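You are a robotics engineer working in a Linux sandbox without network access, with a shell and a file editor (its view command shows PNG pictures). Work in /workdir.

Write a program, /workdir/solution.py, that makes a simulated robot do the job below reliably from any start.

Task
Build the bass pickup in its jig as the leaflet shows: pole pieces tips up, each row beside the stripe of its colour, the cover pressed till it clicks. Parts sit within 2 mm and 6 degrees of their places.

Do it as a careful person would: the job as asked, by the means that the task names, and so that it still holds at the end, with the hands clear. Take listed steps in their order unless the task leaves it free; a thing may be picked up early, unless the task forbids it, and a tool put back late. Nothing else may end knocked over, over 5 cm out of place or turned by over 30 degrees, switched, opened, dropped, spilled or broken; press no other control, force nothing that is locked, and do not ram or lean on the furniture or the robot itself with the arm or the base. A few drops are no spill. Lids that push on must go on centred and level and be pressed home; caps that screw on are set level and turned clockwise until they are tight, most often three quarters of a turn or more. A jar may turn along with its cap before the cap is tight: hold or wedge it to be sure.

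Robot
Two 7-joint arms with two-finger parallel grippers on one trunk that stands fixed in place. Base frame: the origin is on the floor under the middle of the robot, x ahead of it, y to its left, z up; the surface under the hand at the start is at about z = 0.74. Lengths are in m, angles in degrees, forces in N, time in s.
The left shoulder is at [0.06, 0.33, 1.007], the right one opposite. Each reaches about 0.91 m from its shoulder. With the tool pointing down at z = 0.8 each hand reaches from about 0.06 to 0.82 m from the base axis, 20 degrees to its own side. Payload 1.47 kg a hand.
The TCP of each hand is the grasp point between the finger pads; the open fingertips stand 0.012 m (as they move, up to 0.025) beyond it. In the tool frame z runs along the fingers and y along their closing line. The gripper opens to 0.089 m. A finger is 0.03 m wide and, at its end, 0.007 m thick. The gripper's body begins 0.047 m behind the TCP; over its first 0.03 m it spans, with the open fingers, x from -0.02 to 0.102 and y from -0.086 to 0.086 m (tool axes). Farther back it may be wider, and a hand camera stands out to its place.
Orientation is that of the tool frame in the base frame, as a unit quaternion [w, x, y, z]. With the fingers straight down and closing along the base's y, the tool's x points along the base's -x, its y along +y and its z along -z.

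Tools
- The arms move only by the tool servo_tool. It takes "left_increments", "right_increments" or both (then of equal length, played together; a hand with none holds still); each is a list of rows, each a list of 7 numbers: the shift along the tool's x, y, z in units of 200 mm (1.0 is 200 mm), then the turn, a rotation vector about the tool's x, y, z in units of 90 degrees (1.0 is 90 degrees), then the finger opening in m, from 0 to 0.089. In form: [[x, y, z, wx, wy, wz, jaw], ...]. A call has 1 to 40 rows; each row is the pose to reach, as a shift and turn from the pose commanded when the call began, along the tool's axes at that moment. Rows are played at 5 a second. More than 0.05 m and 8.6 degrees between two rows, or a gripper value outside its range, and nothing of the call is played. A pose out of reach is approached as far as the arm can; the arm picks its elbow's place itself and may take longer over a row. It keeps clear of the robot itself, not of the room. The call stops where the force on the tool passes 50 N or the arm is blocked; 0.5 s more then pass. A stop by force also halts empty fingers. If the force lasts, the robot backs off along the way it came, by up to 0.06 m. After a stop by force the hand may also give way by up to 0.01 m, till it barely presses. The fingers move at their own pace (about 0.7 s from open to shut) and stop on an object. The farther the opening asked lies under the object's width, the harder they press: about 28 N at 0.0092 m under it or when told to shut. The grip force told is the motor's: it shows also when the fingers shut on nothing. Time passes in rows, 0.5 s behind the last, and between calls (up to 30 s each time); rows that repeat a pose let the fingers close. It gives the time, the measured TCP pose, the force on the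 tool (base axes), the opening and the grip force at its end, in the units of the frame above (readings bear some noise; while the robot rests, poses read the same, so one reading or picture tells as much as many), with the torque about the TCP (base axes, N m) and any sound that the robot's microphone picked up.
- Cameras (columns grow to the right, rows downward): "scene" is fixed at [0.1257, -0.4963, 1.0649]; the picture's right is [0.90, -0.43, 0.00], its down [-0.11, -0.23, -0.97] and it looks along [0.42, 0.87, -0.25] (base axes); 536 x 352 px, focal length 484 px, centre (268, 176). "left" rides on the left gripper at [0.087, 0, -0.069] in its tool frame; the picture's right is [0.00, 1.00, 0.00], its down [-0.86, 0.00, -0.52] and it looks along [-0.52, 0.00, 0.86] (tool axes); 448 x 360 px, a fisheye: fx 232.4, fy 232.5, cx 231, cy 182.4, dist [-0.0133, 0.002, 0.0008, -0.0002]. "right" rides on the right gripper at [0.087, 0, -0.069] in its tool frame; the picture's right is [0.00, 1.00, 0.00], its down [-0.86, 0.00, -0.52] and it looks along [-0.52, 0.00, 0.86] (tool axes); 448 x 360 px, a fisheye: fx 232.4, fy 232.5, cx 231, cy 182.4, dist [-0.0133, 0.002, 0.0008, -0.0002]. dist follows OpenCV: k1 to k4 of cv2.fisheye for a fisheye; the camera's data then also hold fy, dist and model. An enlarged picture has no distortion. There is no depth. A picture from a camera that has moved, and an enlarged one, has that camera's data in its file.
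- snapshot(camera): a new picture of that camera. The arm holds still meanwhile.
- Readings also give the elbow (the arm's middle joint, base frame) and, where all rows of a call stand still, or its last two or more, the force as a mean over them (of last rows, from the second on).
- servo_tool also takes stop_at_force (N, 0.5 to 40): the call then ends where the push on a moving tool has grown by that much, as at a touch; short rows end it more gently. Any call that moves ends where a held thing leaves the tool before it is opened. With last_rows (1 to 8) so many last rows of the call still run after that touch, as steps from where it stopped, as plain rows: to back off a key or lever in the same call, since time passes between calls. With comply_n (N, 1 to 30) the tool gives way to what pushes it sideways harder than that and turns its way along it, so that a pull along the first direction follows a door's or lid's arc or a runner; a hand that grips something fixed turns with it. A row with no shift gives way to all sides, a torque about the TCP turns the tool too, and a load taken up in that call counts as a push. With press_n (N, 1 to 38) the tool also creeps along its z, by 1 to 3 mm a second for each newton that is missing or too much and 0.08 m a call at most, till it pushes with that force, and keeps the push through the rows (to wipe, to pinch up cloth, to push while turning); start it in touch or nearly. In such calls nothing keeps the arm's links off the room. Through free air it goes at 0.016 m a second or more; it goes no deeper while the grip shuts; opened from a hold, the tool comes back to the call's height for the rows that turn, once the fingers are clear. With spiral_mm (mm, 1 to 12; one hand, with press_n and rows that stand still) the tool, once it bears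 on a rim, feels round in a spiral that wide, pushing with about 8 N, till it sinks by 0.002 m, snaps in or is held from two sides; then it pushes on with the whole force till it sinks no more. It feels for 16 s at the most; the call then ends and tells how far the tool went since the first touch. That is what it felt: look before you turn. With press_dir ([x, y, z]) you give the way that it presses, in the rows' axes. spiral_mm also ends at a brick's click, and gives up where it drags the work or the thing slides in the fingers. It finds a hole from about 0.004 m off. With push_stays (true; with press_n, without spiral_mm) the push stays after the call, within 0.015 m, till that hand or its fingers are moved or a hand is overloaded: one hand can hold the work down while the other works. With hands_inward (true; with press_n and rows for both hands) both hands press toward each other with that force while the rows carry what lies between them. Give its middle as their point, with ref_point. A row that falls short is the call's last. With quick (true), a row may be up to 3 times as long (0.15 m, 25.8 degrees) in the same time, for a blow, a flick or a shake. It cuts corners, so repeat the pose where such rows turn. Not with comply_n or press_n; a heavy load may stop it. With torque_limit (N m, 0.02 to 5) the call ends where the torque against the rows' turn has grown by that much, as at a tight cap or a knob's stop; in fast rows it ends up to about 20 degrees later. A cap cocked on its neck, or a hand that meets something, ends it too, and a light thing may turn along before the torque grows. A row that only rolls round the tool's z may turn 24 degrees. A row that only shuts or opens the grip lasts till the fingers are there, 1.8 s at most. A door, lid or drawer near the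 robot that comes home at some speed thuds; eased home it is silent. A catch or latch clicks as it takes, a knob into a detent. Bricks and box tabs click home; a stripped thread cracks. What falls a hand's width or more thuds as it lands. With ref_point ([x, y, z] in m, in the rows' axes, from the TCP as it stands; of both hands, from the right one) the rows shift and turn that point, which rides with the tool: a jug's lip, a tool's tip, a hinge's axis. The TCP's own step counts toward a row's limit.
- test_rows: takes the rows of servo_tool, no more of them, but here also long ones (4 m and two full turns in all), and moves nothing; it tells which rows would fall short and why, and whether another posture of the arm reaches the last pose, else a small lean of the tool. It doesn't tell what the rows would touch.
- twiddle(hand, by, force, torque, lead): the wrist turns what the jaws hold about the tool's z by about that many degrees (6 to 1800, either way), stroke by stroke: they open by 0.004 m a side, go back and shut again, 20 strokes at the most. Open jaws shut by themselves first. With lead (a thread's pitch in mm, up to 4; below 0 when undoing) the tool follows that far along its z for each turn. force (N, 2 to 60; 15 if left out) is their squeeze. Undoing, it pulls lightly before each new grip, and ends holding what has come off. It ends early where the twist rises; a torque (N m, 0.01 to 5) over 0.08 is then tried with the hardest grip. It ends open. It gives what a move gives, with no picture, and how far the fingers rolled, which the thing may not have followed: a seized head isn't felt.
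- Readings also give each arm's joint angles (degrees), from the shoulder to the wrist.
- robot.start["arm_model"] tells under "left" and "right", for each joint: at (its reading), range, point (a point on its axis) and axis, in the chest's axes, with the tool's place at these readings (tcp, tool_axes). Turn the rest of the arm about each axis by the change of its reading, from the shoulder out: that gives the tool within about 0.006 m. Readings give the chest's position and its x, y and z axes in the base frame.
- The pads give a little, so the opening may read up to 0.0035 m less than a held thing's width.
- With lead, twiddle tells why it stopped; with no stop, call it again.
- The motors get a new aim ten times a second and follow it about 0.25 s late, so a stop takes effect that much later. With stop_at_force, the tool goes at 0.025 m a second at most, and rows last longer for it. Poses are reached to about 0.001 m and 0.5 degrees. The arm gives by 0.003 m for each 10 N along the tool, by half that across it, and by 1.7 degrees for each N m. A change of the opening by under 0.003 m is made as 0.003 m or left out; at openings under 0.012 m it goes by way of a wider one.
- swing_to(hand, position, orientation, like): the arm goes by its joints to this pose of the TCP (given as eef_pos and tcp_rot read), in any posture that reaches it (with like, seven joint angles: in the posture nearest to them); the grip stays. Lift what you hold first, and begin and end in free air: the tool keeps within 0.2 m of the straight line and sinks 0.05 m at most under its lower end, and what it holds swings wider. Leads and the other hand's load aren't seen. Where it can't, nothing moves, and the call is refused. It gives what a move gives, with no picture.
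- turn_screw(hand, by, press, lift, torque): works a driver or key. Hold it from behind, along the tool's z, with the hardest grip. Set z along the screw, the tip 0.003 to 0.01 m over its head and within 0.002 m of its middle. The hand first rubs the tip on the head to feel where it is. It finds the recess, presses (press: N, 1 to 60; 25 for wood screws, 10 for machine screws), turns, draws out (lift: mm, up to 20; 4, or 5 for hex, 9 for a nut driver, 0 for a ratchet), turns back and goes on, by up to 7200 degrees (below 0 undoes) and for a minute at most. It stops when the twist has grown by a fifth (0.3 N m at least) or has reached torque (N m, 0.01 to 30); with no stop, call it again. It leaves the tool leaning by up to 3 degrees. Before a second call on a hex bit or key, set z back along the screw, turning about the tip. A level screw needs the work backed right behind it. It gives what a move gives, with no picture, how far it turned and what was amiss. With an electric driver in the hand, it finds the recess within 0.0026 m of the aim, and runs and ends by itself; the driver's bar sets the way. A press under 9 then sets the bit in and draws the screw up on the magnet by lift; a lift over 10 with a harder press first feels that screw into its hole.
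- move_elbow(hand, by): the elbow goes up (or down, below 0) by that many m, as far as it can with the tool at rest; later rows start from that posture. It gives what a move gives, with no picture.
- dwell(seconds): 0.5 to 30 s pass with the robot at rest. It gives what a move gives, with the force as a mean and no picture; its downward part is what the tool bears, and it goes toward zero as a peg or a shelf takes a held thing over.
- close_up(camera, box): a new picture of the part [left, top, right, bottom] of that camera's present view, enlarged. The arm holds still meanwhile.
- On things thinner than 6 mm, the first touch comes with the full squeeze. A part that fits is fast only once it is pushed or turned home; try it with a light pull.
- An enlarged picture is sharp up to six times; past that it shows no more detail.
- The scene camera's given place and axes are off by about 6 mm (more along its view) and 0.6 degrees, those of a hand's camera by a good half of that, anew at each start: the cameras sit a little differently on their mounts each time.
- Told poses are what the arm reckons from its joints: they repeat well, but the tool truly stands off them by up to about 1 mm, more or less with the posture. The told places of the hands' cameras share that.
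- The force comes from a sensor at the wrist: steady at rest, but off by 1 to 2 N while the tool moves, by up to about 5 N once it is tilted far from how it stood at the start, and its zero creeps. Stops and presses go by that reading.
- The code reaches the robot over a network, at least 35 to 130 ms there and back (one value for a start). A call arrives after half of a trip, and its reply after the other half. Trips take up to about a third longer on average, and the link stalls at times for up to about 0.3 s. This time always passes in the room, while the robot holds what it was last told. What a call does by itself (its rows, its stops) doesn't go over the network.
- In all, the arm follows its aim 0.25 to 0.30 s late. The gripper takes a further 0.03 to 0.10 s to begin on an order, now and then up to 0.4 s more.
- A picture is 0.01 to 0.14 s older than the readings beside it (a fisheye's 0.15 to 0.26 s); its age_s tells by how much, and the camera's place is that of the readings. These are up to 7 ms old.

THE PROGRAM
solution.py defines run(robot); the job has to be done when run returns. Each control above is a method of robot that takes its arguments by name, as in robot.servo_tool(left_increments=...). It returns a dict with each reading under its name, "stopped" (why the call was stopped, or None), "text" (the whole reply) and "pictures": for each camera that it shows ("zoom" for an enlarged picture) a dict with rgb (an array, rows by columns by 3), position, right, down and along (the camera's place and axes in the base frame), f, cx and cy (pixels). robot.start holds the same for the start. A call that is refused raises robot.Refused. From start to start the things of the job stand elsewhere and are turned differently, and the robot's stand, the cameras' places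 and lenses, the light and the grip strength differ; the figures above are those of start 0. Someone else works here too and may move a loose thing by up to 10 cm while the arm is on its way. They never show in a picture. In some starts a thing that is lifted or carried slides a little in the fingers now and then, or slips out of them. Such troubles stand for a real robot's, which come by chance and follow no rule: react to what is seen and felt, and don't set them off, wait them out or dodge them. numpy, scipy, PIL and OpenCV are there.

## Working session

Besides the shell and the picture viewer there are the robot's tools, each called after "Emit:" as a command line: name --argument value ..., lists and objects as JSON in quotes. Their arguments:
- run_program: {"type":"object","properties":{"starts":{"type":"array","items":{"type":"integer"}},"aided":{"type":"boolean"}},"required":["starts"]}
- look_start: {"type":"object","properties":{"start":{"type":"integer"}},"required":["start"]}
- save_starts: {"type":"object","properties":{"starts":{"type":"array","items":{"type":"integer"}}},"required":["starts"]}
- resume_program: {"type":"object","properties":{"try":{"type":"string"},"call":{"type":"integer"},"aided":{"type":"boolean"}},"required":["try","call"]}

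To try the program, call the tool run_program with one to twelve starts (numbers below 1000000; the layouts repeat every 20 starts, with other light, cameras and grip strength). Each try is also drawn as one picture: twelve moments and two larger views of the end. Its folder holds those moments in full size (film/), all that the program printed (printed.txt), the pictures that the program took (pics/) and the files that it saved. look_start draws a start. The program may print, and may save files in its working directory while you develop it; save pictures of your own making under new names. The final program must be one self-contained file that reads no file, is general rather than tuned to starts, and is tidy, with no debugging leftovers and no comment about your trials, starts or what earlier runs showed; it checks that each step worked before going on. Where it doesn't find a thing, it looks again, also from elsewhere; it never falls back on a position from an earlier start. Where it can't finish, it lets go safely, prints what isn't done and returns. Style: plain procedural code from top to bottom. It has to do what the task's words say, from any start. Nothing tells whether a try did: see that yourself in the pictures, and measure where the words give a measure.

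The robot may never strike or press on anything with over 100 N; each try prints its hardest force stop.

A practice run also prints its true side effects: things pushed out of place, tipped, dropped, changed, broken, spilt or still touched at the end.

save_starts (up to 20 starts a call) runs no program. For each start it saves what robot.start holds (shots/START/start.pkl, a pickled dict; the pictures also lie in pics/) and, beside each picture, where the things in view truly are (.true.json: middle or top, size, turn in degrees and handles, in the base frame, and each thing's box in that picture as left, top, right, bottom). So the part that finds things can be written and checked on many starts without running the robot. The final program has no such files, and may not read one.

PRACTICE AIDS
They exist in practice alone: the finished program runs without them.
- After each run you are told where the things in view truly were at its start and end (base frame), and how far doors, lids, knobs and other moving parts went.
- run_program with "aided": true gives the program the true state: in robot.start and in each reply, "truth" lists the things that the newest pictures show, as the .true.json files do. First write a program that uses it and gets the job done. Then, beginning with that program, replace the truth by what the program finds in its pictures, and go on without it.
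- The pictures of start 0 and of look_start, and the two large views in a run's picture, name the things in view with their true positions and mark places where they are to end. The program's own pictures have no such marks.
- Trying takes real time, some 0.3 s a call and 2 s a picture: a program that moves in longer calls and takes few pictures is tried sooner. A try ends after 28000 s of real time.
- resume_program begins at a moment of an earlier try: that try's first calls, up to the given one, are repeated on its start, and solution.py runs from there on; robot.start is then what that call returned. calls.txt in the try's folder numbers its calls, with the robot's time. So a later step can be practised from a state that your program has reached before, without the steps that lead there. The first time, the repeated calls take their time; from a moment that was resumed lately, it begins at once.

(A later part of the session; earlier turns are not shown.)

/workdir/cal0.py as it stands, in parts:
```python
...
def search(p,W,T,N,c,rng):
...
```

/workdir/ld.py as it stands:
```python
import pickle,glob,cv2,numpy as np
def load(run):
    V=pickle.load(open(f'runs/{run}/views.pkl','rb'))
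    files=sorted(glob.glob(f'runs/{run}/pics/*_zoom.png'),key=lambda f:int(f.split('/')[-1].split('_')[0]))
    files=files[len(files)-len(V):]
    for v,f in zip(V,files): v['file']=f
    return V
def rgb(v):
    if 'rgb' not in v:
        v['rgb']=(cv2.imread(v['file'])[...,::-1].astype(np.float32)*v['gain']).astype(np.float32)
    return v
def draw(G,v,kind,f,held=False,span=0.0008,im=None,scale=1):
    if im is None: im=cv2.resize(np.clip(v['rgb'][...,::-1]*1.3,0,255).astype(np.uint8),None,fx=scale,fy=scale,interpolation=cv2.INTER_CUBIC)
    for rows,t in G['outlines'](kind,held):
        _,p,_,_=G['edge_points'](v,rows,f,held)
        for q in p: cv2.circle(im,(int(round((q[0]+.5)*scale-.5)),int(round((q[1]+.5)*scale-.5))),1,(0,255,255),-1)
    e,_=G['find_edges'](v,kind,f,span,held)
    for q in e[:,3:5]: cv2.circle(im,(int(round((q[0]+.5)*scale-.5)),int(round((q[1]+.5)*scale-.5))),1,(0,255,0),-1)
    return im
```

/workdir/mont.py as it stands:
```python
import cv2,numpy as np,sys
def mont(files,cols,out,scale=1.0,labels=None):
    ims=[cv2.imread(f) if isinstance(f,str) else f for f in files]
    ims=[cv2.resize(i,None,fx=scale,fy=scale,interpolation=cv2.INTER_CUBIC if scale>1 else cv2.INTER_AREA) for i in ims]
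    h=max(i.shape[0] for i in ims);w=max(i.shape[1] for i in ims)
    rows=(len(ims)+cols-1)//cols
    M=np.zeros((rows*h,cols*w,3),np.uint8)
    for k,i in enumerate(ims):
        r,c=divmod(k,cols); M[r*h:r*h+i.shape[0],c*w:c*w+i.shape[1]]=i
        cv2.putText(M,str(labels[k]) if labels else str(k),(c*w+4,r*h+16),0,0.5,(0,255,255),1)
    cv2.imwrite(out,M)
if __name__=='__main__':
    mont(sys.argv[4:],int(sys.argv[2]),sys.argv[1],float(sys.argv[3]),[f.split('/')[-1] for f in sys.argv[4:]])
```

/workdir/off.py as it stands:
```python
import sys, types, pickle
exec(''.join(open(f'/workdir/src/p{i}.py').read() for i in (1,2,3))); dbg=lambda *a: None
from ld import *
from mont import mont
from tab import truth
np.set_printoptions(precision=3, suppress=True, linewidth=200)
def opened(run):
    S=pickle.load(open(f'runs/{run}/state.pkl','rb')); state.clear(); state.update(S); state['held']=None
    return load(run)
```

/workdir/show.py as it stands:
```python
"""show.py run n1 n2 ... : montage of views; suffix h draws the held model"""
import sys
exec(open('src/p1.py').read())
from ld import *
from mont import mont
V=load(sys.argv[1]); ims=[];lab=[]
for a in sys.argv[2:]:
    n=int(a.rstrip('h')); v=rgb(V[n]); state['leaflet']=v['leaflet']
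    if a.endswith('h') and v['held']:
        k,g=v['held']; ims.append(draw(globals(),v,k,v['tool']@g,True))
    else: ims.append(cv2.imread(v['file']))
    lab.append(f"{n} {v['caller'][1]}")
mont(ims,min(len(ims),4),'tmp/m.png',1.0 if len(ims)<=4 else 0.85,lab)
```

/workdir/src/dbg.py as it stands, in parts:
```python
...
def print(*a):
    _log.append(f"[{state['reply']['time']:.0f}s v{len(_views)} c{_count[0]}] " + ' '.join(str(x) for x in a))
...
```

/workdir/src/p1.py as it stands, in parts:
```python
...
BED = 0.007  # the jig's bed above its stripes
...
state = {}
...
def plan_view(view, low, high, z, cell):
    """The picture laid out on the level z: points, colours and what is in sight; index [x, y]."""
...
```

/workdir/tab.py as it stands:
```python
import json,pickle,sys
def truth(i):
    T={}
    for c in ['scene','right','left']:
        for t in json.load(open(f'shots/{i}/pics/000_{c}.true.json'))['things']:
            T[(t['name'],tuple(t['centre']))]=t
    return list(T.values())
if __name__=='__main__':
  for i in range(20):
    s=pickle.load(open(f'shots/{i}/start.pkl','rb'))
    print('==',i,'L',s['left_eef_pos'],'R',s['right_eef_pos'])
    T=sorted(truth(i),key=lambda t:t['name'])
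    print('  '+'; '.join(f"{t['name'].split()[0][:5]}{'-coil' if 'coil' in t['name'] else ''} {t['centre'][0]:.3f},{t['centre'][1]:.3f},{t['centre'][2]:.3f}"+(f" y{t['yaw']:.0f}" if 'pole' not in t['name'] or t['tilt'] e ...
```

```bash
cd /workdir && cat > dg.py <<'EOF'
import sys,glob,re
for d in sorted(glob.glob(f'runs/{sys.argv[1]}*'),key=lambda d:int(d.split('start')[1])):
    print('==',d[5:]); out=[]
    for l in open(d+'/log.txt'):
        l=re.sub(r'\s+',' ',l.replace('np.','').replace('array','').replace('float64','')).strip(); keep=False
        num=lambda p:float(re.search(p+r' (-?[\d.]+)',l).group(1))
        if re.search('LOST|set aside|NO ROUTE|after drop|Not done|DONE|REFUSED|blocked|rescue|stir|real |cover felt',l): keep=True
        elif ' down ' in l: keep=int(l.split(' down ')[1].split()[1])>0 or 'False' in l
        elif 'first look' in l: keep=num('moved')>0.005 or 'True_' in l
        elif 'second look' in l: keep=num('share')<0.6
        elif ' held ' in l and 'change' in l: keep=float(l.split(' held ')[1].split()[1])>0.002 or num('share')<0.75
        elif ' inspect ' in l: keep=num('share')<0.5 or max(abs(float(x)) for x in re.search(r'\[([^\]s]*)\]',l[l.index('inspect'):]).group(1).split())>1.5
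        elif ' felt ' in l and 'calib' not in l: keep=abs(num('felt'))>0.7
        elif 'stopped: ' in l: keep=not re.search('stopped: None|changed by as much|left the tool',l) or ("['heard" in l and 'snap' not in l)
        if keep: print(' ',l[:int(sys.argv[2]) if len(sys.argv)>2 else 150])
EOF
python dg.py 025
```

```text
== 025_start1
  [152s v29 c131] second look [ 0.232 1.2953 -3.86 ] height 13.639997263148128 share 0.0
  [156s v30 c135] first look red [0.6301 0.0439 0.7578] moved 0.0692 (([0.694 , 0.0175, 0.7451]), (0.7), True_)
  [254s v43 c219] first look red [0.694 0.0175 0.7451] moved 0.0007 (([0.6934, 0.0171, 0.7451]), (0.75), True_)
  [286s v52 c243] first look red [0.6858 0.0173 0.7578] moved 0.008 (([0.6938, 0.0173, 0.7451]), (0.69), True_)
  [313s v53 c257] set aside red [0.504 0.174 0.7403] [ 0.5035 0.1737 0.7652 90.6321 0. ] dz -0.272492086174303
  [320s v54 c264] first look red [0.504 0.174 0.7578] moved 0.0101 (([0.504 , 0.1841, 0.7451]), (0.64), True_)
  [333s v55 c273] REFUSED swing_to {'position': ([0.493, 0.144, 0.853]), 'like': ([-103.706, -39.364, 155.917, 147.861, 58.776, -58.951, 12.39 ])} it fo
  [336s v55 c274] REFUSED swing_to {'position': ([0.493, 0.144, 0.853]), 'like': ([-103.706, -39.364, 155.917, 147.861, 58.776, -58.951, 12.39 ])} it fo
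  [345s v55 c278] set aside red [0.506 0.146 0.7403] [ 0.4932 0.1438 0.7727 187.5735 70. ] dz 0.16816794936136414
  [415s v64 c340] first look blue [ 0.4498 -0.0356 0.7578] moved 0.0062 (([ 0.4436, -0.0353, 0.7451]), (0.67), True_)
  [433s v65 c351] set aside blue [0.504 0.184 0.7403] [ 0.4914 0.1809 0.7727 191.7883 70. ] dz -0.03183205063861383
  [462s v69 c376] down blue 1 touched True left 4.4 xy [ 0.2725 -0.6031] F [0.5, -0.8, 0.6]
  [499s v72 c400] set aside blue [0.508 0.158 0.7403] [ 0.5078 0.1704 0.7723 88.9886 29.9999] dz -0.2446544851700816
  [606s v91 c499] cover felt 0.4
  [608s v92 c502] DONE
  [611s v92 c503] real 750 views 92
== 025_start5
  [125s v25 c104] second look [-0.2467 0.0582 -0.1535] height 14.09730089455774 share 0.05
  [129s v26 c108] first look coil [0.4863 0.42 0.7551] moved 0.07 (([0.5564, 0.4201, 0.7543]), 0.91, False_)
  [132s v27 c111] first look coil [0.5564 0.4201 0.7543] moved 1 None
  [152s v36 c130] first look coil [0.5688 0.4063 0.7549] moved 0.0192 (([0.5558, 0.4204, 0.7545]), 0.79, False_)
  [172s v39 c148] down coil 1 touched True left 4.53 xy [-0.4266 0.6466] F [0.5, -0.1, -0.3]
  [302s v54 c253] set aside red [0.556 0.162 0.7408] [ 0.5548 0.1684 0.7753 91.2814 15. ] dz -2.7261126216180376
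  [393s v66 c331] down blue 1 touched True left 4.1 xy [-0.4465 -0.5331] F [0.3, 0.7, 0.5]
  [453s v73 c382] set aside blue [0.554 0.196 0.7408] [ 0.5526 0.2023 0.7753 94.8156 15. ] dz -0.42611459743413516
  [469s v75 c397] LOST blue 0.0 [0.5605 0.2168 0.8277]
  [473s v76 c402] after drop [('blue', ([0.5763, 0.1974, 0.7456]), (0.57), True_)]
  [478s v77 c405] after drop [('blue', ([0.5757, 0.1976, 0.7456]), (0.62), True_)]
  [482s v78 c409] first look blue [0.5757 0.1976 0.7456] moved 0.0005 (([0.5756, 0.198 , 0.7456]), (0.63), True_)
  [484s v79 c412] second look [0. 0. 0.] height 4.750000000000032 share 0.5
  [492s v80 c419] first look blue [0.5756 0.198 0.7456] moved 0.0002 (([0.5754, 0.198 , 0.7456]), (0.63), True_)
  [495s v81 c422] second look [0. 0. 0.] height 4.750000000000032 share 0.54
  [502s v82 c429] first look blue [0.5754 0.198 0.7456] moved 0.0005 (([0.5758, 0.1977, 0.7456]), (0.63), True_)
  [505s v83 c432] second look [0. 0. 0.] height 4.750000000000032 share 0.52
  [512s v84 c439] first look blue [0.5758 0.1977 0.7456] moved 0.0001 (([0.5758, 0.1978, 0.7456]), (0.66), True_)
  [515s v85 c442] second look [0. 0. 0.] height 4.750000000000032 share 0.53
  [522s v86 c449] first look blue [0.5758 0.1978 0.7456] moved 0.0002 (([0.5758, 0.1981, 0.7456]), (0.63), True_)
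  [525s v87 c452] second look [0. 0. 0.] height 4.750000000000032 share 0.51
  [532s v88 c459] first look blue [0.5758 0.1981 0.7456] moved 0.0004 (([0.5756, 0.1977, 0.7456]), (0.63), True_)
  [535s v89 c462] second look [0. 0. 0.] height 4.750000000000032 share 0.52
  [542s v90 c469] first look blue [0.5756 0.1977 0.7456] moved 0.0002 (([0.5758, 0.1977, 0.7456]), (0.66), True_)
  [544s v91 c472] second look [0. 0. 0.] height 4.750000000000032 share 0.52
  [552s v92 c479] first look blue [0.5758 0.1977 0.7456] moved 0.0002 (([0.5756, 0.1978, 0.7456]), (0.66), True_)
  [554s v93 c482] second look [0. 0. 0.] height 4.750000000000032 share 0.51
  [562s v94 c489] first look blue [0.5756 0.1978 0.7456] moved 0.0001 (([0.5757, 0.1978, 0.7456]), (0.64), True_)
  [564s v95 c492] second look [0. 0. 0.] height 4.750000000000032 share 0.51
  [572s v96 c499] first look blue [0.5757 0.1978 0.7456] moved 0.0 (([0.5757, 0.1978, 0.7456]), (0.65), True_)
  [575s v97 c502] second look [0. 0. 0.] height 4.750000000000032 share 0.52
  [582s v98 c509] first look blue [0.5757 0.1978 0.7456] moved 0.0002 (([0.5758, 0.198 , 0.7456]), (0.65), True_)
  [585s v99 c512] second look [0. 0. 0.] height 4.750000000000032 share 0.51
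  [592s v100 c519] first look blue [0.5758 0.198 0.7456] moved 0.0002 (([0.5756, 0.1979, 0.7456]), (0.64), True_)
  [595s v101 c522] second look [0. 0. 0.] height 4.750000000000032 share 0.51
  [600s v101 c526] Not done: no blue part could be found and taken.
  [603s v101 c527] real 718 views 101
== 025_start16
  [112s v21 c86] set aside coil [0.546 0.214 0.7408] [ 0.5482 0.1921 0.7753 96.5988 0.0002] dz 0.41707949229707886
  [166s v27 c131] set aside coil [0.368 0.39 0.7408] [ 0.3792 0.3711 0.7753 121.0504 0.0007] dz -0.08310590470839152
  [442s v61 c365] set aside blue [0.358 0.17 0.7408] [ 0.3595 0.1823 0.7728 81.8049 29.9999] dz -0.2446575268497675
  [510s v68 c422] cover felt 0.6
  [513s v69 c425] DONE
  [515s v69 c426] real 652 views 69
== 025_start19
  [135s v26 c113] held coil 0.003 change [ 1.242 0.2488 -2.3729] [-1.2486 -0.8604 0.0553] share 0.97
  [423s v62 c368] cover felt 0.6
  [426s v63 c371] DONE
  [428s v63 c372] real 548 views 63
```

```bash
cd /workdir && sed 's/  */ /g; s/np\.//g; s/array//g; s/float64//g' runs/025_start1/log.txt | grep -A12 "^.254s v43 c219. first" | cut -c1-200; grep -h "way {" runs/025_start1/log.txt runs/025_start16/log.txt | sed 's/  */ /g; s/np\.//g; s/array//g; s/float64//g' | grep " 30\. \]" | cut -c1-250;  grep REFUSED runs/025_start1/log.txt | head -1 | cut -c150-500; python show.py 025_start5 26 77 78 74
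```

```text
[254s v43 c219] first look red [0.694 0.0175 0.7451] moved 0.0007 (([0.6934, 0.0171, 0.7451]), (0.75), True_)
[254s v43 c219] route 1 [ 0.3599 0.3001 1.0603 334.2894 0. ] J [-28. -39. 24. 132. 15. 85. 143.]
[254s v43 c220] swing_to [0.3595, 0.3005, 1.0602] stopped: None J [-28.6, -39.4, 24.0, 132.3, 15.1, 84.7, 143.4] F [0.1, -0.2, -0.1] []
[257s v43 c221] servo_tool [0.3602, -0.3598, 1.0598] stopped: None J [-39.5, -39.1, 23.9, 132.3, 14.9, 84.6, -151.4] F [0.6, -0.3, -0.3] []
[258s v43 c221] route 1 [ 0.3601 -0.3599 1.0603 -50.7106 0. ] J [ -40. -39. 24. 132. 15. 85. -152.]
[258s v43 c222] swing_to [0.3602, -0.3598, 1.0598] stopped: None J [-39.5, -39.1, 23.9, 132.3, 14.9, 84.6, -151.4] F [0.7, -0.3, -0.2] []
[259s v43 c222] route 1 [ 0.5381 0.3507 0.9803 90. 0. ] J [-101. -15. 92. 113. 16. 67. -105.]
[259s v43 c223] swing_to [0.5381, 0.3502, 0.9802] stopped: None J [-100.9, -13.3, 93.0, 112.9, 14.6, 67.2, -103.7] F [0.1, -0.3, -0.1] []
[265s v43 c224] dwell [0.5381, 0.3504, 0.9802] stopped: None J [-100.9, -13.3, 93.0, 112.9, 14.6, 67.1, -103.7] F [0.3, -0.3, -0.3] []
[266s v45 c226] route 1 [ 0.5381 0.2607 0.9803 90. 0. ] J [-93. -15. 95. 112. 16. 68. -94.]
[266s v45 c227] swing_to [0.5384, 0.2605, 0.9806] stopped: None J [-93.5, -14.9, 95.6, 111.7, 16.0, 67.6, -94.0] F [0.3, -0.1, 0.0] []
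[267s v45 c228] dwell [0.5379, 0.2607, 0.9806] stopped: None J [-93.1, -14.8, 95.3, 111.8, 15.9, 67.6, -93.8] F [0.4, -0.1, -0.1] []
[269s v47 c230] route 1 [ 0.5381 0.0707 0.9803 90. 0. ] J [-109. -20. 130. 97. 16. 71. -72.]
[481s v71 c389] way {'stance': ([ 0.603 , 0.0716, 0.7723, 270. , 30. ]), 'width': 0.0095, 'opening': 0.0175, 'square': False, 'cost': (0.004590910029591758), 'gap': 0.002184200968534826, 'merit': (-0.002406709061056932)}
[423s v60 c354] way {'stance': ([ 0.2904, -0.0486, 0.7728, 180. , 30. ]), 'width': 0.0095, 'opening': 0.0175, 'square': False, 'cost': (0.004477294470351355), 'gap': 0.0037665507788547867, 'merit': (-0.0007107436914965681)}
951,   12.39 ])} it found no way there; nothing moved
```

View /workdir/tmp/m.png

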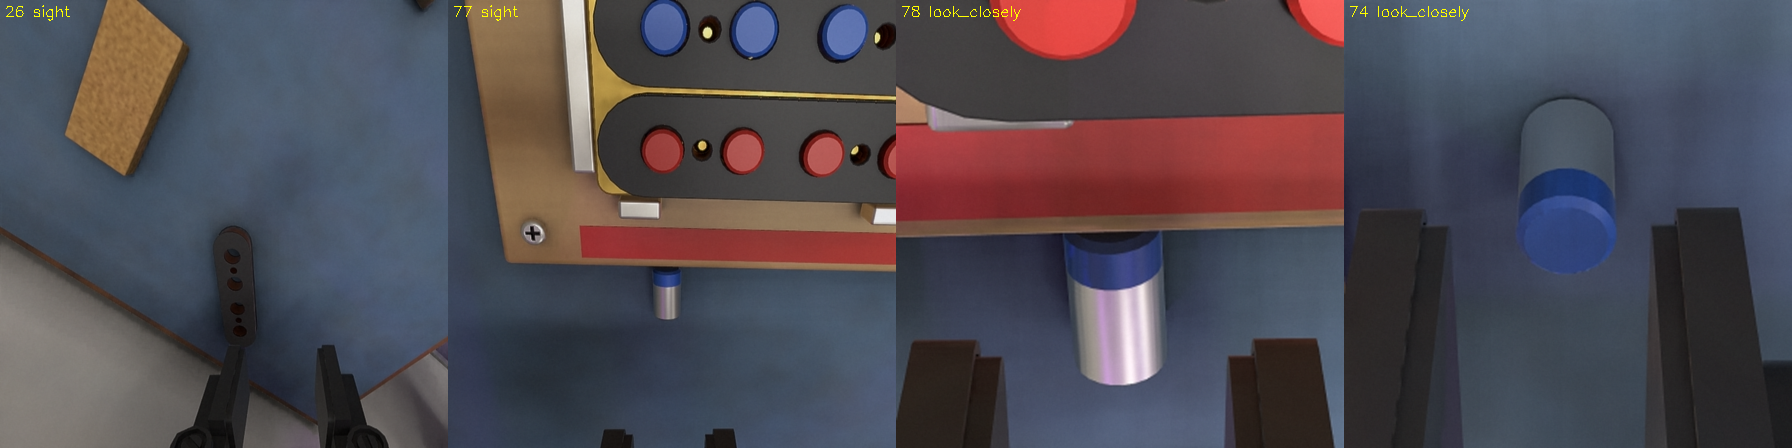

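```bash
cd /workdir && cat > t_x.py <<'EOF'
exec(open('off.py').read())
V=opened('025_start5'); J=state['jig']; ims=[]
for n,z in ((3,0),(3,BED+0.002),(4,0),(4,BED+0.002)):
    v=rgb(V[n]); c=J[:3,3]
    P,im,seen=plan_view(v,c[:2]-(0.06,0.09),c[:2]+(0.06,0.09),c[2]+z,0.0003)
    im=np.clip(im[...,::-1]*1.2,0,255).astype(np.uint8).transpose(1,0,2).copy()
    for k in range(-8,9): cv2.line(im,(0,300+int(k*33.33)),(8,300+int(k*33.33)),(0,255,255)); 
    for k in range(-5,6): cv2.line(im,(200+int(k*33.33),0),(200+int(k*33.33),8),(0,255,255))
    ims.append(im)
mont(ims,4,'tmp/m.png',1.0)
print([t['size'] for t in truth(5) if 'magnet' in t['name']][:1])
EOF
python t_x.py
```

```text
[[0.12, 0.072, 0.011]]
```

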